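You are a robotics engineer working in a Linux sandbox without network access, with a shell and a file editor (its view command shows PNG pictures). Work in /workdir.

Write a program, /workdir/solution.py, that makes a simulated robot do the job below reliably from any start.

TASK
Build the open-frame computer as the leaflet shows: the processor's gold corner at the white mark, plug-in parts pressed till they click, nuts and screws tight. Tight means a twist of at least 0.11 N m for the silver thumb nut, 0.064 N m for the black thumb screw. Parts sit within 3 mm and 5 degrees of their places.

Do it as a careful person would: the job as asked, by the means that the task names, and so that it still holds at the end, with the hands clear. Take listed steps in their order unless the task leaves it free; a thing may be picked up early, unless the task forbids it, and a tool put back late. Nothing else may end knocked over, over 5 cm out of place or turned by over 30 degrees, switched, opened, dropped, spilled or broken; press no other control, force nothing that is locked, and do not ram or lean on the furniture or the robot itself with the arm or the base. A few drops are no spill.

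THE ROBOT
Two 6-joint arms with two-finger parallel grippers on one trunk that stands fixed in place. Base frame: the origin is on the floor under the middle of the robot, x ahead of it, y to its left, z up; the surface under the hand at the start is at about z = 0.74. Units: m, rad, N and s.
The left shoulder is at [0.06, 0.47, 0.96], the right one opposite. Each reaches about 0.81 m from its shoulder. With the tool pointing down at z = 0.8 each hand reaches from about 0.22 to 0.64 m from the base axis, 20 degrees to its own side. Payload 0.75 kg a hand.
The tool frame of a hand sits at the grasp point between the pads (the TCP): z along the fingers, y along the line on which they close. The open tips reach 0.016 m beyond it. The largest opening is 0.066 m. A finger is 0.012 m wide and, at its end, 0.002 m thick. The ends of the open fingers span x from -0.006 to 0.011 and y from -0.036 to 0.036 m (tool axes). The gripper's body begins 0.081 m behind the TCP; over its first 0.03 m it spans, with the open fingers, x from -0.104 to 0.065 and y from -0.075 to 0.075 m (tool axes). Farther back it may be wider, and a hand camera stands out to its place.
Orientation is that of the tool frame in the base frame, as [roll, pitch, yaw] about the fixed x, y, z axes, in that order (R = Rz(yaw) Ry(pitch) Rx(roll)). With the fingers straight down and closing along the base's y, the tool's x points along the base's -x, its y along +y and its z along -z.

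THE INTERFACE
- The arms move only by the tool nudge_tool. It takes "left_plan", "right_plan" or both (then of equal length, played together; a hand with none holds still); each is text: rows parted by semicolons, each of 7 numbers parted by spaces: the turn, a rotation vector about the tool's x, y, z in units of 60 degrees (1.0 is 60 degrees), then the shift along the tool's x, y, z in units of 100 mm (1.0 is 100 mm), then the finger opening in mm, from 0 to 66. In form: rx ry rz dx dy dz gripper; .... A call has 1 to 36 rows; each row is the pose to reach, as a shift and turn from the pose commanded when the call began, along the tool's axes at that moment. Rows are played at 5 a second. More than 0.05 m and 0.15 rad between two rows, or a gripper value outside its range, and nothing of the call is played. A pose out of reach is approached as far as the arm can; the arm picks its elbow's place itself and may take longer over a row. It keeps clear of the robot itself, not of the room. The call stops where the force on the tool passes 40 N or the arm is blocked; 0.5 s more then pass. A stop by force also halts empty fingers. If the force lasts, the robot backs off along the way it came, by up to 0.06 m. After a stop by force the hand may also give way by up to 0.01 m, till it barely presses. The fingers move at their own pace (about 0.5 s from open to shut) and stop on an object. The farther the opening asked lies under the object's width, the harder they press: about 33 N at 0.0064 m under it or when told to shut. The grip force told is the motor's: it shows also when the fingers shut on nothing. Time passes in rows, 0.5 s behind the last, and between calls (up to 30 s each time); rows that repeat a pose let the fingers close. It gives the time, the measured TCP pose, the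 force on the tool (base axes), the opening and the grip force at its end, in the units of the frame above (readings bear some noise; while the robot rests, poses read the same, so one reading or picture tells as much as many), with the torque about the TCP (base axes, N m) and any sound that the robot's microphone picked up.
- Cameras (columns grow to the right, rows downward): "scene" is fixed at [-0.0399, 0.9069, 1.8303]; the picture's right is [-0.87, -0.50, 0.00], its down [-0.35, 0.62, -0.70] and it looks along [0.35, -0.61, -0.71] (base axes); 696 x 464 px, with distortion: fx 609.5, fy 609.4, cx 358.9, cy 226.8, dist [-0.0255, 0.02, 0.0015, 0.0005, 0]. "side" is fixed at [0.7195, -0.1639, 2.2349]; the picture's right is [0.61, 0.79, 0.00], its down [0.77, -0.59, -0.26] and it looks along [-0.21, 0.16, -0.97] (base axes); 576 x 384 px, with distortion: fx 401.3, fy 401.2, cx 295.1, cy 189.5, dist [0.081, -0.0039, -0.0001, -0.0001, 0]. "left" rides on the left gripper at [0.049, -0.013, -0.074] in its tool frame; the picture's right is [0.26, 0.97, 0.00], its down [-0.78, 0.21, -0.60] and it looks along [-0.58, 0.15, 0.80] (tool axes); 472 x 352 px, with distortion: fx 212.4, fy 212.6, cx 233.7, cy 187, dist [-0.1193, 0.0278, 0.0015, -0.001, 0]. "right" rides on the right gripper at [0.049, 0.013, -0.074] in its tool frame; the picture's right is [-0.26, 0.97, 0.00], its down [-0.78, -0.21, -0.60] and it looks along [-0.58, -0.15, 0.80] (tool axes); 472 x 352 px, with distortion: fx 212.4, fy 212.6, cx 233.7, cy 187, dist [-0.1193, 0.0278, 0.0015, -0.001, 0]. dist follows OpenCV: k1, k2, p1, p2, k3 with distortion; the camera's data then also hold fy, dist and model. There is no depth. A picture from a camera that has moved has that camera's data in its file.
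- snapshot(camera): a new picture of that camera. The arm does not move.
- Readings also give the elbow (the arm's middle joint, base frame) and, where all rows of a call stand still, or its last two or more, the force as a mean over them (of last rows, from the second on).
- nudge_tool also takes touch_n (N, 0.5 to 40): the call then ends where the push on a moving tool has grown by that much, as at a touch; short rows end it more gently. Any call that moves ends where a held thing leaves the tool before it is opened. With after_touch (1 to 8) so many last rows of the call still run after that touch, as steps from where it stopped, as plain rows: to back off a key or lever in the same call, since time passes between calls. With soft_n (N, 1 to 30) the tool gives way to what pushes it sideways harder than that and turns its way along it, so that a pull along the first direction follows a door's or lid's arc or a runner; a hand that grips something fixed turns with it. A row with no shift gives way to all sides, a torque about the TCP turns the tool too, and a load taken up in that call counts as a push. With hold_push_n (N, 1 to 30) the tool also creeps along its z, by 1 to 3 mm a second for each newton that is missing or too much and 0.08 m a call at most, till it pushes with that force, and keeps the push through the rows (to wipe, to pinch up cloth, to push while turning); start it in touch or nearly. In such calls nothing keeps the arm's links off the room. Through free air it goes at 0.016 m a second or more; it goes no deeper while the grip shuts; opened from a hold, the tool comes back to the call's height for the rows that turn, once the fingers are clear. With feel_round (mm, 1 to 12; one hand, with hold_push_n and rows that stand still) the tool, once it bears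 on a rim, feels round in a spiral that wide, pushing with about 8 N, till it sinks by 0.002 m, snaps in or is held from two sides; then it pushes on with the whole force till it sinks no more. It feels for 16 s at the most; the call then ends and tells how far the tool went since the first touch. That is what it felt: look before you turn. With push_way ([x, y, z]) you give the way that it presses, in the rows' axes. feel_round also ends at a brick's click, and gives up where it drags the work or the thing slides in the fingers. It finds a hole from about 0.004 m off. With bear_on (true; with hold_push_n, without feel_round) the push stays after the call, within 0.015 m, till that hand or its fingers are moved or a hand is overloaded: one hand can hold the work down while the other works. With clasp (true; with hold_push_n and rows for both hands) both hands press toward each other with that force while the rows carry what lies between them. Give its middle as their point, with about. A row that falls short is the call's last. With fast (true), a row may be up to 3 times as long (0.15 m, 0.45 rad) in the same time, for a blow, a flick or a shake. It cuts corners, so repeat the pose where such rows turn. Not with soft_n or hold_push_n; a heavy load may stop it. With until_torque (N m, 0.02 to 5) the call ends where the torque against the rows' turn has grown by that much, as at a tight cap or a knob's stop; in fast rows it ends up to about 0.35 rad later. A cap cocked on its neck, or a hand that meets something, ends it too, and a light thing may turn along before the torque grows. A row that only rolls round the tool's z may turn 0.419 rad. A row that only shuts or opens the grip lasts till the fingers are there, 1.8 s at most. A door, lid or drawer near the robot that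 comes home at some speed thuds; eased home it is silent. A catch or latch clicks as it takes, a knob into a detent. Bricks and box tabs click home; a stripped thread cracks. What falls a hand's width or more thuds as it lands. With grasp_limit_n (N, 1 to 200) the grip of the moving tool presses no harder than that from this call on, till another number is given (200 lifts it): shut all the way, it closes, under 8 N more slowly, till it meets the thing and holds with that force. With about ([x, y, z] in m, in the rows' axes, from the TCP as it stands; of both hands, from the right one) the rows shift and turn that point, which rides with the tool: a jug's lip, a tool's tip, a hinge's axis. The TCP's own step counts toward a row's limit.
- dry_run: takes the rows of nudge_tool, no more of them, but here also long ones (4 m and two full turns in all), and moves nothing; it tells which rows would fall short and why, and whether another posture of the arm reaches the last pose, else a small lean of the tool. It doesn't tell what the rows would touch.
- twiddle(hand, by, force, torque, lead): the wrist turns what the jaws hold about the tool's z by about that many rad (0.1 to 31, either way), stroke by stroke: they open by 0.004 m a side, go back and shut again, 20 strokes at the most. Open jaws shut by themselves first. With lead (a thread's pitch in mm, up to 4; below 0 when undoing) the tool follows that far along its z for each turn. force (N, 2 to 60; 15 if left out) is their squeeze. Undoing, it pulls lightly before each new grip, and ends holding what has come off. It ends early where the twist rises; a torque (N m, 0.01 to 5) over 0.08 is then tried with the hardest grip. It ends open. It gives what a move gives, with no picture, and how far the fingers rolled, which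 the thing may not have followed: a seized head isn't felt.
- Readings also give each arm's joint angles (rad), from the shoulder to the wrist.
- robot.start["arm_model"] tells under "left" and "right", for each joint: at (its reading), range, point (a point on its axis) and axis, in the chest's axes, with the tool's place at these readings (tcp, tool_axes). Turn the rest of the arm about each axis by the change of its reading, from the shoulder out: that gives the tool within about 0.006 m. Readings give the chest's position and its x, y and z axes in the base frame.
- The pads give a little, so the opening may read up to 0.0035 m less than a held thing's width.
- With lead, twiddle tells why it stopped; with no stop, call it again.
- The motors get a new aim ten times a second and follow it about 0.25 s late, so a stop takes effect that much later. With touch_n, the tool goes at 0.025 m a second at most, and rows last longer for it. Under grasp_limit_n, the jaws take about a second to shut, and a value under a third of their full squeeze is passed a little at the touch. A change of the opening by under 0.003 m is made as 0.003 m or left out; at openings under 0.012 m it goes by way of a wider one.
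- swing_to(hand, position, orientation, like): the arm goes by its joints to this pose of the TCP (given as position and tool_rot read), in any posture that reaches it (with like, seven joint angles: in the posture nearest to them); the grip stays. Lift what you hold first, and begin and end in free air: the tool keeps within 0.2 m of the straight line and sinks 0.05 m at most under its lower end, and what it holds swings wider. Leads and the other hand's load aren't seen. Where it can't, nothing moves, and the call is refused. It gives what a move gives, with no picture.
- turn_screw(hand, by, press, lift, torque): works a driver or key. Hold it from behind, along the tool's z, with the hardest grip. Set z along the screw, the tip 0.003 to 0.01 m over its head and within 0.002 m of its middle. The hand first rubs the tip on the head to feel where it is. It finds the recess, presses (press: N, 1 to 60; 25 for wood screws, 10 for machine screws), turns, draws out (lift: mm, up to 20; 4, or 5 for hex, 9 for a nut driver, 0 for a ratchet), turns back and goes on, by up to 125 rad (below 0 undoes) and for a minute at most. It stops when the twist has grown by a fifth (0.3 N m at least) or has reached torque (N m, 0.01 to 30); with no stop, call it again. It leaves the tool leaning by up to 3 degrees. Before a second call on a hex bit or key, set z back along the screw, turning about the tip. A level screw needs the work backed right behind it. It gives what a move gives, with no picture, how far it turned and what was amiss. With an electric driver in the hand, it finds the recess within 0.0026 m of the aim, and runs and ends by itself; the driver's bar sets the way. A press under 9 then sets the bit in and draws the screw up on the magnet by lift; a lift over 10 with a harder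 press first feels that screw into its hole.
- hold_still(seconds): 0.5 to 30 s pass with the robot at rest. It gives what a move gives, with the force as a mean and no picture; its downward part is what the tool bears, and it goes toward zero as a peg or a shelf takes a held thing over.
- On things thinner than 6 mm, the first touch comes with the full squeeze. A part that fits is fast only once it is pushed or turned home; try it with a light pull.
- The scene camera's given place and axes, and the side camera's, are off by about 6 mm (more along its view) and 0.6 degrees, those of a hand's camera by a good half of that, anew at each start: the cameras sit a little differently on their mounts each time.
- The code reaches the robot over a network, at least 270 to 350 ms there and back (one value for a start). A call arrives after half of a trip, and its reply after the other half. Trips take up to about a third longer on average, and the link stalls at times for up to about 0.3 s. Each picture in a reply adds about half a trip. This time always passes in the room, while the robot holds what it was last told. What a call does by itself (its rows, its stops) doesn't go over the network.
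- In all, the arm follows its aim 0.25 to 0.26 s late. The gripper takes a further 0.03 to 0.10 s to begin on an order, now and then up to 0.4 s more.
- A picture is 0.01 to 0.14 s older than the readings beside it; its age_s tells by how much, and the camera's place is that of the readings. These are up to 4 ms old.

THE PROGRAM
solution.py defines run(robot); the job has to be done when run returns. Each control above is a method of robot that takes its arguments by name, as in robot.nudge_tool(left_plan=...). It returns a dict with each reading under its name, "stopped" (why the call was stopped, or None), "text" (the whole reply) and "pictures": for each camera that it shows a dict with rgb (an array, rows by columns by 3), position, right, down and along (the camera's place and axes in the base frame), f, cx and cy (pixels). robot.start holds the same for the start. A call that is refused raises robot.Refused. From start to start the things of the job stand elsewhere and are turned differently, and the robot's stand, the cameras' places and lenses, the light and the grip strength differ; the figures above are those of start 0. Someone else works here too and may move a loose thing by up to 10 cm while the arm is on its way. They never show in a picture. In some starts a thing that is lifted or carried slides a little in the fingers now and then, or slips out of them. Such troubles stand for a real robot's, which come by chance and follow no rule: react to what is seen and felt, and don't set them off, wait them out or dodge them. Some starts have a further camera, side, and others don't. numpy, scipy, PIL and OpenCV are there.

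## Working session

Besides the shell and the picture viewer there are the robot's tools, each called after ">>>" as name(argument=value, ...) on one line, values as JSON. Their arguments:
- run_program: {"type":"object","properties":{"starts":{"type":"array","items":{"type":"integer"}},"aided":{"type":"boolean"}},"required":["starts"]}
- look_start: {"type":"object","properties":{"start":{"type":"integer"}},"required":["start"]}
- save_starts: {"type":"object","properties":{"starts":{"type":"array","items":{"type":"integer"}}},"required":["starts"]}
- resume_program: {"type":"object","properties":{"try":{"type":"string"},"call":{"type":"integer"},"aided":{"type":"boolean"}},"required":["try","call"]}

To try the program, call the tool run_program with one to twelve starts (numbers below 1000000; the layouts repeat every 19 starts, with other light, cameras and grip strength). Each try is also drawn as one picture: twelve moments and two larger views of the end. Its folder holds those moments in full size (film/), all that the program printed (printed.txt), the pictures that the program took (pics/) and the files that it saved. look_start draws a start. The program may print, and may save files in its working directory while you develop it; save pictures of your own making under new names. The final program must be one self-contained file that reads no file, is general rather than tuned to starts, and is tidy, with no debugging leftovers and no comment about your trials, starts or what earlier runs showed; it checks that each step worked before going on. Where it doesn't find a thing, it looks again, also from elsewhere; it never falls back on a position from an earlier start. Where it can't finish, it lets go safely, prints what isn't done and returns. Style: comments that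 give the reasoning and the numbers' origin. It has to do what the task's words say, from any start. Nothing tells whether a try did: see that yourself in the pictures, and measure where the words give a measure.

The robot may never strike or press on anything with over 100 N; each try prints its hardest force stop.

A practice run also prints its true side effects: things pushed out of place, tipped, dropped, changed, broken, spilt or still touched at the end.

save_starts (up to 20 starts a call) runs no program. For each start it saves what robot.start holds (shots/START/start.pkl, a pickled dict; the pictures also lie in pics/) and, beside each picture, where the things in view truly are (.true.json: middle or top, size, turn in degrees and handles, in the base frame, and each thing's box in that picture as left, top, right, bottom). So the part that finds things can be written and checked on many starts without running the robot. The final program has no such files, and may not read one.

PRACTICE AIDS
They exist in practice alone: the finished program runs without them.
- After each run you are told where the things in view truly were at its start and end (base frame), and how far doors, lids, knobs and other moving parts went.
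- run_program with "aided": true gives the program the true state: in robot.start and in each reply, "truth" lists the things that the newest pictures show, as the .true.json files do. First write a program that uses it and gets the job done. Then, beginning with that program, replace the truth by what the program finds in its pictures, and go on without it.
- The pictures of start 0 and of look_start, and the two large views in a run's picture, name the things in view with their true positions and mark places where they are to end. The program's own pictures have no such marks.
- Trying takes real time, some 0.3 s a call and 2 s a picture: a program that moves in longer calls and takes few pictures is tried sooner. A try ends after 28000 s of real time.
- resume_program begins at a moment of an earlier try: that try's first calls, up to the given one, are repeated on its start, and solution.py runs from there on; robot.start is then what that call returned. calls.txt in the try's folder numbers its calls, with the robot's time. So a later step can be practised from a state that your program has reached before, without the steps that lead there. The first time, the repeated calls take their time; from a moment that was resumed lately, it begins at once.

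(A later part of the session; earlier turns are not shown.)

```bash
cd /workdir; cat src/k_build.py
```

```text
# ----------------------------------------------------------------------------------------------
# Building the computer.
# ----------------------------------------------------------------------------------------------

# A part's seat on its base, and two heights above the seat (mm): where the part meets the rim of
# its place, and where it has surely got in. twist is what a thread is tightened to (N m).
Step = collections.namedtuple('Step', 'name seat entry inside clicks twist base', defaults=(False, 0, 'frame'))
STEPS = [
    Step('processor', at(0, 0, 21.4), 2.6, 1.2),
    Step('socket frame', at(0, 0, 24.1), 13, 11),
    Step('nut 1', at(0, -44, 30.1), 6.6, 5.5, twist=0.115),
    Step('nut 2', at(0, 44, 30.1), 6.6, 5.5, twist=0.115),
    Step('heat shield', at(53, 0, 21.5), 3.2, 2.4, True),
    Step('memory 1', at(5, 92.2, 19.2), 5.6, 4.2, True),
    Step('memory 2', at(5, 118.2, 19.2), 5.6, 4.2, True),
    Step('cooler', at(0, 0, 26.4), 3.7, 2.8, True),
    Step('fan', at(-35, 0, 31), 32, 29, base='cooler'),
    Step('sound card', at(153, -39.8, 18.6), 7.2, 5.6, True),
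    Step('graphics card', at(90, -8, 18.6), 7.2, 5.6, True),
    Step('screw 1', at(98, -116.6, 114.6), 10, 8.8, twist=0.07),
    Step('screw 2', at(160.5, -116.6, 114.6), 10, 8.8, twist=0.07),
    Step('disk', at(115, 166.1, 9), 20.4, 18.6, True)]


def leaning_hands(point, leans):
    """Poses of the hand with its tips on a point, at every yaw and leaning every way by these angles; and the angles."""
    options = [(lean, way, yaw) for lean in leans for way in (range(0, 360, 30) if lean else [0]) for yaw in range(0, 360, 15)]
    lean, way, yaw = np.array(options, float).T
    return pose(rz(way) @ ry(180 + lean) @ rz(way - yaw), point) @ pose(p=-TIP), lean


class Builder(Handler):
    def seats(self, step):
        """The poses that count as seated, in the base's frame."""
        part = self.things[step.name].part
        return step.seat @ (pose(rz(np.arange(0, 360, 15))) if part.round else part.likes)

    def offset(self, step):
        """How far a part is from its seat: the shift (mm, along the base's axes) and the angle (degrees)."""
        thing = self.things[step.name]
        local = inv(self.things[step.base].T) @ thing.T
        d = min((change(seat, local) for seat in self.seats(step)), key=lambda d: norm(d[3:]))
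        return d[:3] / MM, (angle_between(local[:3, 2], Z) if thing.part.round else norm(d[3:])) / DEG

    def report(self, word, step):
        arm = self.things[step.name].arm
        local = inv(self.things[step.base].T) @ self.things[step.name].T
        d = min((change(seat, local) for seat in self.seats(step)), key=lambda d: norm(d[3:]))
        self.note(word, d[:3] / MM, d[3:] / DEG, *((arm.force, arm.width * 1e3) if arm else ()))

    def sits(self, step):
        """Whether a part is in its place, or as far in as it gets before it is pressed or turned."""
        shift, angle = self.offset(step)
        if step.name == 'fan':  # Between its guides it can only be at their foot, and it is hard to see against the fins.
            return norm(shift[:2]) < 6 and shift[2] < 10 and angle < 8
        height = step.inside + 1 if step.clicks or step.twist else min(step.inside + 0.5, 2.5)
        return norm(shift[:2]) < 3 and shift[2] < height and angle < (15 if step.twist else 6)

    def build_in(self, step, seated):
        """From here on a part moves with its base. A nut or screw stands on its thread, which is 4.4 mm long."""
        thing, base = self.things[step.name], self.things[step.base]
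        local = inv(base.T) @ thing.T
        seat = min(self.seats(step), key=lambda seat: norm(change(seat, local)[3:]))
        if seated:
            self.put_on(thing, base, seat, spread(0.7, 1))
        else:
            self.put_on(thing, base, moved(seat, Z * 4.4 * MM) if step.twist else local, spread(1, 1.5))

    def look_on(self, arms, step):
        things = [self.things[name] for name in (step.base, step.name) if name != 'frame']
        if things[-1].arm:
            self.loosen_grip(things[-1], 1.5)
        fits = [self.glance(arm, *things).fits[-1] for arm in arms]
        self.note('looked', [(fit.quality, fit.weight) for fit in fits])
        return max(fit.quality for fit in fits)

    def feel_in(self, step, wanted):
        """Sets a part lightly on the rim of its place, and moves it round in growing rings until it sinks in."""
        thing = self.things[step.name]
        self.push(thing.arm, wanted(step.entry), [0, 0, 0, 1, 2, 3], thing.T[:3, 3], 1.5)
        self.report('down', step)
        drift, n = np.zeros(3), np.arange(16)
        for k in range(4):
            shift, _ = self.offset(step)
            if k and shift[2] < step.inside + 1 and norm(shift[:2]) < 1.5:
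                break
            drift -= 0.5 * self.things[step.base].T[:3, :2] @ shift[:2] * MM
            ring = (spin(2, n * 0.55 + k) @ X) * (1.2 + 0.6 * k) * MM * np.minimum(1, np.minimum(n + 1, 15 - n) / 2)[:, None]
            self.push(thing.arm, moved(wanted(shift[2] - 0.5), drift + ring), [3] * len(n), thing.T[:3, 3], 1.5)
            self.report('ring', step)

    def press(self, arm, hand, point, most, since):
        """Presses harder step by step until a catch is heard to take, then eases off. The robot stops by itself at 40 N."""
        with contextlib.suppress(Stopped):
            for force in np.arange(6, 28, 3.5):
                self.push(arm, hand, force - np.array([2, 1, 0]), point)
                self.note('press', force, (arm.hand - hand)[:3, 3] / MM, arm.force)
                if self.link.clicked(since) or norm(arm.force) > most or (arm.hand - hand)[2, 3] < -5 * MM:
                    break
            self.push(arm, arm.hand, np.linspace(force, 1, 4)[1:], point)

    def press_home(self, step, wanted, since):
        """Presses a held part till it clicks. One that sticks on the bevel beside its slot is rocked across the slot.

        The rocking grows slowly, so that the part creeps into the slot before it can slide off the rim.
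        """
        thing = self.things[step.name]
        arm, n = thing.arm, np.arange(25)
        # A torque of more than some 0.3 N m would prise the fingers apart.
        across = unit(arm.hand[:3, 1] * [1, 1, 0]) * 0.3 / max((arm.tip - thing.T[:3, 3])[2], 27 * MM)
        for k, share in enumerate((0, 0.6, 0.85, 1, 1)):
            if share:
                sway = np.sin(n * np.pi / 4) * np.linspace(share - 0.3, share, len(n))
                with contextlib.suppress(Stopped):
                    self.push(arm, wanted(self.offset(step)[0][2] - 1), np.minimum(5 + 3 * n, 10), thing.T[:3, 3], aside=across * sway[:, None])
                self.report('rocked', step)
            shift = self.offset(step)[0]
            astray = norm(shift[:2]) > 3.5
            self.press(arm, wanted(shift[2] - 3), thing.T[:3, 3], 0 if astray else 20 + 1.5 * k, since)
            if astray or self.link.clicked(since):
                return

    def insert(self, step, seat):
        """Puts the held part into its place, presses it home if it has a catch, and lets go."""
        thing, base = self.things[step.name], self.things[step.base]
        arm, things, since = thing.arm, [base, thing][step.base == 'frame':], len(self.link.catches)
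        # The fan's top ends level with the cooler's, which leaves no room for a finger. It slides down the rest of its guides by itself.
        last = 16 if step.name == 'fan' else step.inside - 1 if step.twist else 0

        def wanted(height):
            # The fan slides down along the cooler's fins, so it comes toward them from the side.
            aside = -base.T[:3, 0] * max(height - step.entry - 4, 0) * 0.7 * (step.name == 'fan')
            return self.hand_for(arm, moved(base.T @ seat, (Z * height + aside) * MM))

        self.clear_for(arm, base.T[:3, 3], (base.T @ seat)[:3, 3])
        self.go(arm, arm.joints_for(wanted(step.entry + 27)))
        arms = self.watch(arm, thing, (step.entry + 27) * MM)
        self.look_on(arms, step)
        self.report('over', step)
        # A part that is in but has not clicked is left to the fingertips only after more tries; a memory module might fall over.
        patience = 5 if thing.kind == 'memory' else int(step.clicks)
        for attempt in range(patience + 3):
            # The memory's slots have posts at their ends that stand 10 mm above the rim.
            hover = step.entry + (13 if thing.kind == 'memory' else 7)
            self.settle(arm, lambda: wanted(hover), things, 1.0 * MM, 3.5 * MM, 4)
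            self.look_on(arms[:1], step)
            self.report('hover', step)
            if norm(self.offset(step)[0][:2]) > 1.8 or self.offset(step)[1] > 2:
                self.settle(arm, lambda: wanted(hover), things, 1.0 * MM, 3.5 * MM, 3)
            self.feel_in(step, wanted)
            self.look_on(arms, step)
            self.report('seen', step)
            shift, angle = self.offset(step)
            if shift[2] > step.entry + 1 + 2 * step.clicks or norm(shift[:2]) > 3 or angle > 7:
                continue
            heights = np.r_[np.arange(shift[2], last, -2), min(last, shift[2])]
            self.push(arm, np.array([wanted(height) for height in heights]), [3 * (last < 10)] * len(heights), thing.T[:3, 3], 1.5)
            self.report('slid', step)
            if step.clicks:
                self.press_home(step, wanted, since)
            if self.link.clicked(since):
                break
            self.look_on(arms, step)
            self.report('home?', step)
            shift = self.offset(step)[0]
            if shift[2] < max(last + 3, min(step.inside, 3)) and norm(shift[:2]) < 3 + last / 5 and attempt >= patience:
                self.push(arm, arm.hand, [2 * (last < 10), 1 * (last < 10)], thing.T[:3, 3])
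                break
        else:
            self.slide(arm, wanted(step.entry + 27))
            raise Trouble(f'the {thing.kind} does not go in')
        self.release(arm)
        self.belief.loosen(self.things['frame'].estimate, pushed(0.5))
        if not self.link.clicked(since):
            thing.estimate.value = moved(thing.T, -Z * (self.offset(step)[0][2] - 2) * MM * (step.name == 'fan'))
            self.belief.loosen(thing.estimate, spread(np.array([0.7, 0.7, 0.5 + last / 4]), 1))
            self.look_on(arms, step)
            self.report('let go', step)
            if not self.sits(step):
                raise Trouble(f'the {thing.kind} does not sit in its place')
        self.build_in(step, self.link.clicked(since) or not (step.clicks or step.twist))

    def press_top(self, step):
        """Presses a part home with the shut fingertips."""
        thing = self.things[step.name]
        hands, lean = leaning_hands(apply(thing.T, np.r_[thing.part.centre[:2], thing.part.shape.high[:, 2].max()]), (0, 10, 20, 30))
        # The tips are longest along the tool's x, so that goes across a narrow top.
        long_side = (self.things[step.base].T @ step.seat)[:3, np.argmax(np.ptp(thing.part.shape.outline, axis=0)[:2])]
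        arm, k = self.best_hand(hands, (lean / 20) ** 2 + 2 * np.abs(hands[:, :3, 0] @ long_side), 4 * MM, [thing])
        local = inv(thing.T) @ hands[k]
        self.clear_for(arm, thing.T[:3, 3])
        self.go(arm, arm.joints_for(moved(thing.T @ local, Z * 35 * MM)), 35 * MM)
        self.look_on([arm], step)
        self.report('to press', step)
        if not self.sits(step):
            self.put(thing, thing.T, spread(2, 2), thing.J)
            raise Trouble(f'the {thing.kind} does not sit in its place')
        arm.opening = 3 * MM
        self.settle(arm, lambda: moved(thing.T @ local, Z * 9 * MM), [], 1.2 * MM, 4 * MM)
        since = len(self.link.catches)
        self.push(arm, thing.T @ local, [0, 0, 1, 2, 3], arm.tip)
        self.press(arm, moved(thing.T @ local, Z * ((arm.hand - thing.T @ local)[2, 3] - 3 * MM)), arm.tip, 28, since)
        self.slide(arm, moved(arm.hand, Z * 35 * MM))
        self.belief.loosen(self.things['frame'].estimate, pushed(0.5))
        self.belief.loosen(thing.estimate, spread(np.array([0.5, 0.5, 2]), 1))

    def latch(self, step, since):
        """Presses a part till it clicks. If twice is not enough, it is taken out and put in anew."""
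        thing = self.things[step.name]
        for attempt in range(6):
            if self.link.clicked(since):
                return self.build_in(step, True)
            if attempt == 2:
                self.put(thing, thing.T, spread(1, 1), thing.J)
                self.bring(step, True)
            elif attempt < 5:
                self.press_top(step)
        raise Trouble(f'the {thing.kind} does not click')

    def tighten(self, step):
        """Turns a nut or screw down by strokes of nearly a full turn of the wrist; its thread takes some six turns.

        The pads roll off a head that stands still for 0.6 rad. So a long stroke ends at the first sign
        of a twist, and the full twist is then given by slow, short strokes, each from a fresh grip.
        """
        thing = self.things[step.name]
        width, tips = thing.part.grips[0].width, Z * (thing.part.shape.high[:, 2].max() - 8 * MM)
        wide, shut = width + 12 * MM, 0 if thing.kind == 'nut' else width - 8 * MM
        hands, lean = leaning_hands(apply(thing.T, tips), (0, 3, 6, 9, 12, 15, 18))
        arm, k = self.best_hand(hands, lean / 2, wide - 2 * MM, [thing])
        self.park(self.other(arm))
        self.approach(arm, thing, inv(thing.T) @ hands[k], wide)
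        self.note('twist', arm.side, arm.hand[:3, 2], (arm.tip - apply(thing.T, tips)) * 1e3, arm.q)

        def stroke(start, angle, pace, twist, press=False):
            """Whether the twist was reached."""
            arm.hover()
            arm.roll(start - arm.q[5], wide)
            self.note('off', (apply(thing.T, tips) - arm.tip) * 1e3)
            if norm(apply(thing.T, tips) - arm.tip) > 3 * MM:
                self.settle(arm, lambda: moved(arm.hand, apply(thing.T, tips) - arm.tip), [], 1.5 * MM, 2.2 * MM)
            self.fingers_to(arm, shut, 1)
            if not -2.6 * MM < arm.width - width < 3 * MM:
                self.put(thing, thing.T, spread(2, 5), thing.J)
                raise Trouble(f'the {thing.kind} is not on its thread')
            if press:
                self.push(arm, arm.hand, [2, 4], arm.tip)
            with contextlib.suppress(Stopped):
                arm.roll(angle, shut, pace, until_torque=twist)
            self.note('rolled', arm.q[5] - start, arm.width * 1e3, arm.reply[arm.side + '_grasp_force'], arm.reply[arm.side + '_wrist_torque'], arm.reply[arm.side + '_contact_force'])
            sunk = min((arm.q[5] - start) / (2 * np.pi) * 0.7 * MM, (thing.estimate.value - step.seat)[2, 3])
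            thing.estimate.value = moved(thing.estimate.value, -Z * sunk)
            return 'torque' in str(arm.reply['stopped'])

        low, high = arm.LOW[5] + 0.05, arm.HIGH[5] - 0.05
        for count in range(13):
            stroke(low, high - low, 0.2, 0.04, count in (0, 1, 8, 9))
            start = np.clip(arm.q[5], low, high - 0.9)
            if arm.reply['stopped'] and any(stroke(start, 0.5, 0.03, step.twist) for _ in range(3)):
                # A little more, for a margin: the pads slip before they can harm the thread.
                with contextlib.suppress(Stopped):
                    arm.roll(0.15, shut, 0.03)
                self.note('tight', arm.width * 1e3, arm.reply[arm.side + '_wrist_torque'])
                break
        else:
            self.put(thing, thing.T, spread(2, 5), thing.J)
            raise Trouble(f'the {thing.kind} does not get tight')
        arm.hover()
        self.release(arm)
        self.belief.loosen(self.things['frame'].estimate, pushed(1))
        self.build_in(step, True)

    def find_again(self, step):
        """A part that was lost sight of is mostly where it last was, or has dropped into its place."""
        thing = self.things[step.name]
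        if thing.centre[2] > TABLE:
            poses, seat = [thing.T], self.things[step.base].T @ step.seat
            if norm(thing.centre - apply(seat, thing.part.centre)) < 0.06:
                poses += [moved(seat, Z * height * MM) for height in (0, step.inside)]
            if thing.part.round and len(poses) == 1:
                return self.find(thing)
            thing.found, views = True, []
            for _ in range(2):
                views.append(self.look(thing.centre, min(0.115 + 1.5 * thing.part.shape.radius, 0.27), (60, 45, 75), earlier=views, skip=thing))
            thing.found = False
            evidence = self.evidence(views)
            guesses = [self.weigh(thing, evidence, T, spread(2 + 0.03 * thing.part.shape.radius / MM, 4), lying=T is poses[0]) for T in poses]
            self.note('again', *[f'{g.merit:.2f}/{g.colour:.2f}' for g in guesses])
            for guess in sorted(guesses, key=lambda guess: -guess.merit):
                if guess.colour > 0.3 and self.adopt(thing, guess, 0.4):
                    return
        self.find(thing)

    def bring(self, step, anew=False):
        """Takes a part to its place, by way of other grips if need be. With anew it is first taken out of that place."""
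        thing, base = self.things[step.name], self.things[step.base]
        lift = Z * step.inside * MM * bool(step.twist or step.name == 'fan')
        for _ in range(6):
            if not thing.found:
                self.find_again(step)
            if step.name == 'processor' and not thing.arm:
                self.find_gold(thing)
            if not (thing.arm or anew) and self.sits(step):
                return self.build_in(step, not (step.clicks or step.twist))
            leg = self.plan(thing, moved(base.T @ self.seats(step), lift))
            self.note('LEG', step.name, leg.arm.side, leg.cost, leg.last, (thing.T @ leg.grip.hand)[:3, 2], (leg.goal @ leg.grip.carried)[:3, 2],
                      leg.goal[:3, 3], leg.goal[2, :3], leg.grip.hand is leg.grip.carried)
            seat = inv(base.T) @ moved(leg.goal, -lift)
            if not thing.arm:
                self.pick(thing, leg)
                if norm(change(inv(leg.grip.carried), thing.estimate.value)[3:]) > 10 * DEG:
                    continue
            if leg.last:
                return self.insert(step, seat)
            self.set_down(thing, leg)
        raise Trouble(f'the {thing.kind} could not be turned the right way up')

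    def recover(self, thing):
        """After a mishap: takes the hands away from what they touch, and doubts what may have moved."""
        for arm in self.arms:
            with contextlib.suppress(Trouble):
                arm.hover()
            close = self.path_room(arm, arm.q[None])[0] < 12 * MM
            if arm.held and not arm.holds():
                self.detach(arm)
            with contextlib.suppress(Trouble):
                if close and not arm.held:
                    self.release(arm)
            with contextlib.suppress(Trouble):
                if close or arm.held:
                    self.rise(arm)
        if thing.arm:
            self.find_swing(thing, inv(thing.estimate.value), np.arange(-36, 37, 6), [thing.arm])
        frame = self.things['frame']
        if norm((thing.centre - frame.centre)[:2]) < 0.25:
            self.belief.loosen(frame.estimate, pushed(2))
            with contextlib.suppress(Trouble):
                self.look(frame.centre, 0.3, (70, 55))
        thing.found = bool(thing.arm or thing.base)

    def install(self, step):
        thing, since = self.things[step.name], len(self.link.catches)
        thing.found &= not thing.part.round  # So far a nut or screw is only known roughly.
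        for attempt in range(7):
            try:
                if not thing.base:
                    self.bring(step, step.clicks and attempt % 2 and not self.link.clicked(since))
                if step.name == 'processor':
                    self.find_gold(thing)
                    if not self.sits(step):
                        self.put(thing, thing.T, spread(1, 1), thing.J)
                        raise Trouble('its gold corner is not at the mark')
                if step.twist:
                    self.tighten(step)
                if step.clicks:
                    self.latch(step, since)
                return
            except Trouble as trouble:
                print(f'{step.name}: {trouble}; trying again')
                self.note('TROUBLE', step.name, trouble)
                self.recover(thing)
        raise Trouble(f'the {thing.kind} could not be fitted')

    def check_catches(self):
        """If a catch was heard to let go, all the plug-in parts are pressed again until it has taken."""
        steps = [step for step in STEPS if step.clicks]
        for step in steps[::-1]:
            if sum(self.link.catches) < len(steps):
                with contextlib.suppress(Trouble):
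                    self.press_top(step)
        if sum(self.link.catches) < len(steps):
            raise Trouble('a plug-in part has come loose again')

    def let_go(self, arm):
        """Puts what a hand holds back into its holder or on a free spot; failing that, on whatever is under it."""
        thing = arm.held
        try:
            goals = self.spots(thing)[:20] if thing.part.stands else self.in_holder(thing)[0][None]
            self.set_down(thing, self.plan(thing, goals))
        except Trouble:
            if arm.held:
                with contextlib.suppress(Trouble):
                    arm.play(arm.ik(moved(arm.command, -Z * np.arange(1, 36)[:, None] * 8 * MM)), touch_n=8)
                self.release(arm)

    def finish(self):
        for arm in self.arms:
            with contextlib.suppress(Trouble):
                if arm.held:
                    self.let_go(arm)
            with contextlib.suppress(Trouble):
                self.park(arm)
```

```bash
cd /workdir; cat src/j_hand.py
```

```text
# ----------------------------------------------------------------------------------------------
# Choosing grips. A part that lies the wrong way up or too far off is set down once or twice on
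# its way, and taken anew.
# ----------------------------------------------------------------------------------------------

Leg = collections.namedtuple('Leg', 'cost arm grip opening goal last')
BACK = 45 * MM  # a hand comes and leaves along its fingers by this much


def backed(hand, distance):
    return hand @ pose(p=-Z * distance)


class Planner(Surveyor):
    SET_DOWN = 3.0  # the price of one more grip; leaning the hand by 40 degrees costs 1

    @staticmethod
    def reach_costs(arm, hands):
        """A price for each pose of the hand, by reach alone. A level hand is clumsier than one that points down."""
        costs = np.full(hands.shape[:-2], np.inf)
        lowest = (hands[..., 2, :3] @ np.vstack([BODY.outline, TIP]).T).min(-1) + hands[..., 2, 3]
        able = (lowest > TABLE - MM) & (np.linalg.norm(apply(hands, -Z * arm.HAND) - arm.shoulder, axis=-1) < 0.62)
        hands = hands[able]
        costs[able] = (sum(effort(arm.joints_for(h)) for h in (hands, backed(hands, BACK), moved(hands, Z * BACK))) / 3
                       + 2 * np.maximum(hands[:, 2, 2] + 0.5, 0))
        return costs

    def grip_room(self, arm, hand, width, obstacles, margins):
        """The widest of some openings that fits at a grip, and the room that it leaves."""
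        q = arm.joints_for(np.array([backed(hand, d) for d in (0, 8 * MM, 20 * MM, BACK)]))
        rooms = [(self.hand_room(arm, q, opening, obstacles).min(), opening)
                 for opening in np.minimum(width + 2 * MM * np.array(margins), arm.OPEN)]
        return max(rooms, key=lambda r: min(r[0], 3 * MM) + 0.1 * r[1])

    def spots(self, thing, count=500):
        """Random poses in which a part can stand on a bare, flat piece of the table or of a tray."""
        part, heights = thing.part, self.heights(thing)
        window = np.ones((7, 7), np.uint8)
        high = cv2.dilate(np.maximum(heights, self.clutter), window)
        low = cv2.erode(heights, window)
        turns = np.array([aligning(up, Z) for up in part.stands])
        R = rz(RANDOM.uniform(0, 360, 12 * count)) @ turns[RANDOM.integers(len(turns), size=12 * count)]
        xy = RANDOM.uniform((0.24, -0.56), (0.68, 0.56), (len(R), 2))
        poses = resting(part.shape, R, xy, 0)
        under = MAP.cells(apply(poses, part.cloud[::max(1, len(part.cloud) // 120)]))
        top, bottom = high[under].max(1), low[under].min(1)
        flat = (top - bottom < 1.5 * MM) & (top < 8 * MM)
        if self.things['leaflet'].found:  # A sheet of paper falls over at a touch.
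            x, y, _ = apply(inv(self.things['leaflet'].T), poses[:, :3, 3]).T
            flat &= (x < -0.1) | (np.abs(y) > 0.32)
        return moved(poses[flat], top[flat, None] * Z)[:count]

    def chain(self, thing, goals, spots):
        """The first leg of the cheapest way to one of the goals, if need be by way of some of the spots."""
        part, poses = thing.part, np.concatenate([thing.T[None], spots, goals])
        ways = [(arm, grip) for arm in self.arms for grip in part.grips]
        if thing.arm:
            ways.append((thing.arm, Grip(*[inv(thing.estimate.value)] * 2, thing.arm.width, 0)))
        take, give = (np.hstack([self.reach_costs(arm, poses[:, None] @ np.array([grip[side] for _, grip in group]))
                                 for arm, group in itertools.groupby(ways, lambda way: way[0])]) for side in (0, 1))
        take += [grip.price for _, grip in ways]
        for tried in thing.tried:  # It is still there, so that grip has failed, and those like it may too.
            off = inv(tried) @ thing.T @ np.array([grip.hand for _, grip in ways])
            take[0] += 3 * np.exp(-(off[:, :3, 3] ** 2).sum(1) / (10 * MM) ** 2 - (2 - np.abs(off[:, 1, 1]) - off[:, 2, 2]) / 0.04)
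        give[0] = np.inf
        give[1:1 + len(spots)] += self.SET_DOWN + np.linalg.norm(spots[:, :3, 3] - poses[0, :3, 3], axis=1)[:, None]
        openings, tested = {}, set()
        if thing.arm:
            take[0], take[1:, -1], take[0, -1] = np.inf, np.inf, 0
            tested.add((0, 0, len(ways) - 1))
        obstacles = self.obstacles(thing.arm or self.arms[0], [thing], other=False)

        # Room is costly to test, so it is only tested along the chain that looks best, until one has passed.
        for _ in range(1500):
            left = np.where(np.arange(len(poses)) > len(spots), 0, np.inf)
            for _ in range(3 if len(spots) else 0):
                left = np.minimum(left, (take + (give + left[:, None]).min(0)).min(1))
            onward = (give + left[:, None]).min(0)
            cost, stops, p = (take[0] + onward).min(), [], 0
            if cost == np.inf:
                break
            while p <= len(spots):
                k = np.argmin(take[p] + onward)
                stops += [(0, p, k), (1, p := np.argmin(give[:, k] + left), k)]
            if tested.issuperset(stops):
                _, p, k = stops[1]
                return Leg(cost, *ways[k], openings.get((0, k)), poses[p], p > len(spots))
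            for giving, p, k in (stop for stop in stops if stop not in tested):
                arm, grip = ways[k]
                hand = poses[p] @ grip[giving]
                if giving:
                    room = min(self.grip_room(arm, hand, grip.width, obstacles, [margin])[0] for margin in (0, 4))
                else:
                    room, openings[p, k] = self.grip_room(arm, hand, grip.width, obstacles + [(part.shape, poses[p])], (10, 7, 5, 3))
                # If nothing else will do, a finger may brush along a wall: the soft joints give way by that much.
                (take, give)[giving][p, k] += 3 * np.exp(-room / (1.7 * MM)) + 4 * (room < -MM) if room > -2.6 * MM else np.inf
                tested.add((giving, p, k))
                if room < 0:
                    break
        return Leg(np.inf, *[None] * 5)

    def plan(self, thing, goals):
        if thing.part.round and not thing.arm:  # Its grips are given for a pose in which its own y is level.
            x, y, z = thing.T[:3, 2]
            thing.estimate.value = pose(spin(2, np.arctan2(y, x)) @ spin(1, np.arccos(np.clip(z, -1, 1))), thing.T[:3, 3])
        leg = self.chain(thing, goals, goals[:0])
        for _ in range(3):
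            if leg.cost > self.SET_DOWN + 2 and thing.part.stands:
                leg = min(leg, self.chain(thing, goals, self.spots(thing)), key=lambda leg: leg.cost)
            if leg.arm:
                return leg
        raise Trouble(f'no way to take the {thing.kind} to its place')

    def best_hand(self, hands, prices, width, skip=()):
        """The arm that is best placed for one of these poses of the hand, and which one."""
        obstacles = self.obstacles(self.arms[0], skip, other=False)
        costs = np.array([self.reach_costs(arm, hands) + prices + 0.05 * travel(arm.q, arm.joints_for(hands)) for arm in self.arms])
        for a, k in zip(*np.unravel_index(np.argsort(costs, axis=None)[:np.isfinite(costs).sum()], costs.shape)):
            if self.grip_room(self.arms[a], hands[k], width, obstacles, [0])[0] > 0:
                return self.arms[a], k
        raise Trouble('no hand can reach there')


# ----------------------------------------------------------------------------------------------
# Taking a part, and setting it down.
# ----------------------------------------------------------------------------------------------

class Handler(Planner):
    def settle(self, arm, wanted, things, sideways, upward, tries=5):
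        """Brings the hand to the pose wanted(), which gets better known with each look at these things.

        Each wobble leaves the joints a little elsewhere, by some 0.5 mm sideways and 2 mm in height.
        """
        seen, slack = None, 3.5
        for attempt in range(tries):
            self.slide(arm, wanted(), 7 * MM, wobble=1.6)
            off = change(arm.hand, wanted())
            # After a wobble in free air the upward force reads under 5 N.
            if norm(off[:2]) > 14 * MM or abs(off[2]) > 30 * MM or arm.force[2] > 9:
                self.note('blocked', off[:3] / MM, arm.force)
                arm.hover()
                slack = 2
                break
            arm.resync(0.8 / (attempt + 1))
            if seen is None or norm(arm.hand[:3, 3] - seen) > 4 * MM:
                view, seen = self.glance(arm, *things), arm.hand[:3, 3]
                self.note('fits', [(fit.quality, fit.weight) for fit in view.fits])
            off = change(arm.hand, wanted())
            self.note('settle', off[:3] / MM, off[3:] / DEG)
            if max((norm(off[:2]) + 0.02 * norm(off[3:])) / sideways, abs(off[2]) / upward) < 1 + 0.15 * attempt:
                return
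        if norm(off[:2]) > slack * max(1.5 * MM, sideways) or abs(off[2]) > slack * max(2 * MM, upward):
            raise Trouble('something is in the way of the hand')

    def push(self, arm, hand, forces, point, wobble=1.2, aside=0):
        """Aims at a pose and leans beyond it, so that the soft joints give these forces (one a row) down and aside through a point."""
        forces = aside - Z * np.array(forces, float)[:, None]
        q = np.broadcast_to(arm.joints_for(hand), (len(forces), 6))
        wrenches = np.c_[forces, np.cross(point - arm.hand[:3, 3], forces)]
        rows = q - arm.sag(q[-1]) + wrenches @ arm.jacobian(q[-1]) * arm.GIVE
        arm.play(arm.wobbling(rows, wobble, 4))

    def fingers_to(self, arm, opening, rows=2):
        arm.play([arm.ik(arm.command)] * rows, opening)

    def approach(self, arm, thing, grip, opening):
        """Puts the open fingers round a thing, guided by the hand's own camera."""
        self.clear_for(arm, thing.T[:3, 3])
        self.go(arm, arm.joints_for(backed(thing.T @ grip, BACK)), arm.OPEN)
        view, loose = self.glance(arm), [thing] * (not thing.base)
        if loose:
            self.confirm(thing, view)
        arm.opening = opening
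        thing.tried.append(thing.T @ grip)
        depth = TIP[2] - apply(inv(grip), thing.part.cloud)[:, 2].clip(-0.01).min()
        self.settle(arm, lambda: backed(thing.T @ grip, depth + 5 * MM), loose, 2.5 * MM, 5 * MM, 2)
        self.settle(arm, lambda: thing.T @ grip, loose, 1.2 * MM, max(0.8 * MM, depth / 6), 7)

    def pick(self, thing, leg):
        arm, grip = leg.arm, leg.grip
        self.approach(arm, thing, grip.hand, leg.opening)
        if thing.kind == 'processor':
            self.feel_for_lid(arm, grip.width, leg.opening)
        self.fingers_to(arm, max(grip.width - 12 * MM, 0), 4)
        self.note('shut', arm.width * 1e3, grip.width * 1e3)
        self.check_grip(arm, grip.width)
        arm.grasp, arm.slips = arm.width, self.link.slips
        self.attach(thing, arm, grip.hand)
        if grip.carried is grip.hand:
            self.slide(arm, moved(arm.hand, Z * self.lift(thing)), 10 * MM)
            self.loosen_grip(thing)
            self.glance(arm, thing)
        else:
            self.hoist(thing, grip)
        self.note('lifted', arm.width * 1e3, change(inv(grip.carried), thing.estimate.value) / np.repeat([MM, DEG], 3))

    def feel_for_lid(self, arm, width, wide):
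        """The processor's thin board slips out of the pads, and its lid is only 3 mm high.

        The opening tells which of the two the fingers have met. Once they are at the lid, their tips are stood on the board.
        """
        for _ in range(5):
            self.fingers_to(arm, width - 12 * MM, 4)
            self.note('lid?', arm.width * 1e3, arm.tip * 1e3)
            if -5 * MM < arm.width - width < 0:
                self.fingers_to(arm, width + 3 * MM)
                return self.push(arm, arm.hand, [1, 2], arm.tip, 1.0)
            hand = moved(arm.hand, Z * (1.6 if arm.width > width else -2.4) * MM)
            self.fingers_to(arm, wide)
            self.settle(arm, lambda: hand, [], 1.5 * MM, 0.6 * MM, 4)

    @staticmethod
    def check_grip(arm, width):
        """The pads give, so the opening reads 1 to 3.5 mm less than what they hold."""
        if not -min(5.5 * MM, 2.3 * MM + width / 6) < arm.width - width < 3.5 * MM:
            raise Trouble('the fingers do not hold the part')

    def lift(self, thing):
        """How far a thing has to rise to be free of what is round it."""
        heights = np.arange(20, 65, 5) * MM
        points = apply(moved(thing.T, heights[:, None] * Z), thing.part.cloud)
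        rooms = self.room(points, 0, self.obstacles(thing.arm, other=False))
        return heights[np.argmax(np.minimum(rooms, 12 * MM))]

    def hoist(self, thing, grip):
        """Draws one end of a part straight up till it dangles, with the fingers pointing down as far as they can."""
        arm = thing.arm
        length = np.ptp(thing.part.shape.outline @ grip.carried[:3, 2])
        self.slide(arm, moved(arm.hand, Z * 25 * MM), 10 * MM)
        tip, upright = np.r_[arm.tip[:2], TABLE + length + 45 * MM], turn_of(aligning(arm.hand[:3, 2], -Z))
        share, shift = (a.ravel() for a in np.meshgrid(np.linspace(0, 1, 9), np.arange(0, 0.25, 0.01)))
        inward = unit((arm.shoulder - tip) * [1, 1, 0]) * shift[:, None]
        q = arm.joints_for(pose(turn(share[:, None] * upright) @ arm.hand[:3, :3], tip + inward) @ pose(p=-TIP))
        path = self.through([arm.q, q[np.argmin(effort(q) - 3 * share + shift / 0.08 + 0.3 * travel(arm.q, q))]])
        self.follow(arm, path, 14 * MM)
        self.find_swing(thing, grip.carried, np.arange(-90, 91, 12), [arm])

    def find_swing(self, thing, grip, angles, arms):
        """Finds how far a thing has swung about the line between the pads, as seen by the cameras of these arms."""
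        arm = thing.arm
        views = [self.glance(each) for each in arms]
        self.detach(arm)
        thing.found = False
        evidence = self.evidence(views)
        poses = np.array([turned(arm.hand @ inv(grip), arm.hand[:3, 1] * angle * DEG, apply(arm.hand, TIP * 0.7)) for angle in angles])
        scores = sum(e.score(thing.part.shape, poses)[0] * norm(e.T[:3, 3] - thing.centre) ** 2 for e in evidence)
        guesses = []
        for T in poses[np.argsort(-scores)[:6]]:
            about = lever(T[:3, 3] - arm.tip) @ both(arm.hand[:3, :3])
            guesses.append(self.weigh(thing, evidence, T, about @ spread(np.array([3, 1, 3]), np.array([2, 8, 2])) @ about.T,
                                      lever(T[:3, 3] - arm.hand[:3, 3]) @ arm.errors(arm.q), lying=False))
        self.note('swing', *[f'{g.merit:.2f}@{change(arm.hand @ inv(grip), g.T)[3:] @ arm.hand[:3, 1] / DEG:.0f}' for g in guesses])
        self.adopt(thing, max(guesses, key=lambda guess: guess.merit), -np.inf)
        self.attach(thing, arm, grip)

    def watch(self, arm, thing, down):
        """Sends the other hand to look on from the side: a hand's own camera hardly sees a flat part swing between the pads."""
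        other, points = self.other(arm), apply(thing.T, thing.part.cloud[::5])
        points = points[points[:, 2] < np.median(points[:, 2])]

        def price(cameras):
            return 2 * (1 - np.abs(cameras[:, :3, 2] @ arm.hand[:3, 1]))

        for distance in np.array([0, 0.05, 0.12, 0.22, 0.35]) + 0.15 + thing.part.shape.radius:
            with contextlib.suppress(Trouble):
                elevations = (40, 30, 50) if distance < 0.33 else (30, 20, 40)
                self.go(other, self.viewpoint(other, points.mean(0) - Z * down / 2, distance, elevations, points, price, thing,
                                              [(BODY, moved(arm.hand, -Z * down))]), other.OPEN)
                return [other, arm]
        return [arm]

    def attach(self, thing, arm, grip):
        """From here on the thing rides with the hand. Shutting has turned its faces to the pads and centred it."""
        hand, T = arm.hand, thing.T
        J = both(hand[:3, :3].T) @ (thing.J - lever(T[:3, 3] - hand[:3, 3]) @ arm.errors(arm.q))
        local = inv(hand) @ T
        face = (local @ grip)[:3, 1]
        local = turned(local, turn_of(aligning(face, Y)), np.zeros(3))
        local = moved(local, -Y * (local @ grip)[1, 3])
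        about = lever(local[:3, 3])
        keep = about @ np.diag([1, 0, 1, 0, 1, 0]) @ np.linalg.inv(about)
        self.belief.redefine(thing.estimate, local, keep @ J, about @ spread(np.array([1, 0.8, 1]), np.array([1.2, 3, 1.2])) @ about.T)
        thing.base, thing.arm, arm.held = None, arm, thing

    def loosen_grip(self, thing, size=1.0):
        """A thing may have slid between the pads, or swung about them."""
        about = lever(thing.estimate.value[:3, 3] - TIP / 2)
        self.belief.loosen(thing.estimate, about @ spread(np.array([1, 0.1, 1]) * size, np.array([0.2, 3, 0.2]) * size) @ about.T)

    def detach(self, arm):
        thing = arm.held
        self.put(thing, thing.T, spread(1.5, 2), thing.J)
        thing.arm = arm.held = None

    def hand_for(self, arm, T):
        """The hand's pose that puts what it holds at T."""
        return T @ inv(arm.held.estimate.value)

    def release(self, arm):
        """Opens by 4 mm a side, if the fingers are on something, and backs off."""
        if arm.held or arm.opening < arm.width - MM:
            self.fingers_to(arm, min(arm.width + 9 * MM, arm.OPEN))
        if arm.held:
            self.detach(arm)
        if arm.leeway(arm.joints_for(backed(arm.hand, BACK))) > -0.1:
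            self.slide(arm, backed(arm.hand, BACK))
        else:
            self.rise(arm)

    def set_down(self, thing, leg):
        """Stands the held part on a spot. One that is held off its centre of mass swings, so the other hand looks on."""
        arm, up = thing.arm, leg.goal[2, :3]
        self.clear_for(arm, leg.goal[:3, 3])
        self.go(arm, arm.joints_for(self.hand_for(arm, moved(leg.goal, Z * 30 * MM))))
        heavy = thing.part.mass > 0.05
        arms = self.watch(arm, thing, 30 * MM) if heavy else [arm]

        def look():
            if heavy:
                self.find_swing(thing, inv(thing.estimate.value), np.arange(-36, 37, 6), arms)
            else:
                self.loosen_grip(thing, 2)
                self.glance(arm, thing)
            self.note('tilt', angle_between(thing.T[:3, :3] @ up, Z) / DEG, (thing.T - leg.goal)[:3, 3] * 1e3)
            return angle_between(thing.T[:3, :3] @ up, Z)

        look()
        for _ in range(3):
            self.settle(arm, lambda: self.hand_for(arm, moved(leg.goal, Z * 9 * MM)), [], 4 * MM, 5 * MM, 3)
            if look() < 4 * DEG or not heavy:
                break
        self.push(arm, self.hand_for(arm, leg.goal), [0, 0, 1, 2, 3], thing.centre)
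        for _ in range(3):
            if not heavy or look() < 3.5 * DEG:
                break
            # Standing on one edge, it is turned upright about its foot.
            foot = np.r_[(thing.centre - thing.T[:3, :3] @ up * (thing.centre[2] - TABLE))[:2], TABLE]
            upright = turned(arm.hand, turn_of(aligning(thing.T[:3, :3] @ up, Z)), foot)
            self.push(arm, changed(arm.hand, np.linspace(0, 1, 6)[:, None] * change(arm.hand, upright)), [3] * 6, thing.centre)
        self.push(arm, arm.hand, [1.5], thing.centre)
        self.release(arm)
        self.belief.loosen(thing.estimate, spread(3, 4))
        if thing.part.round:
            self.inspect(thing, thing.centre)
        else:
            with contextlib.suppress(Trouble):
                self.confirm(thing, self.glance(arm))
```

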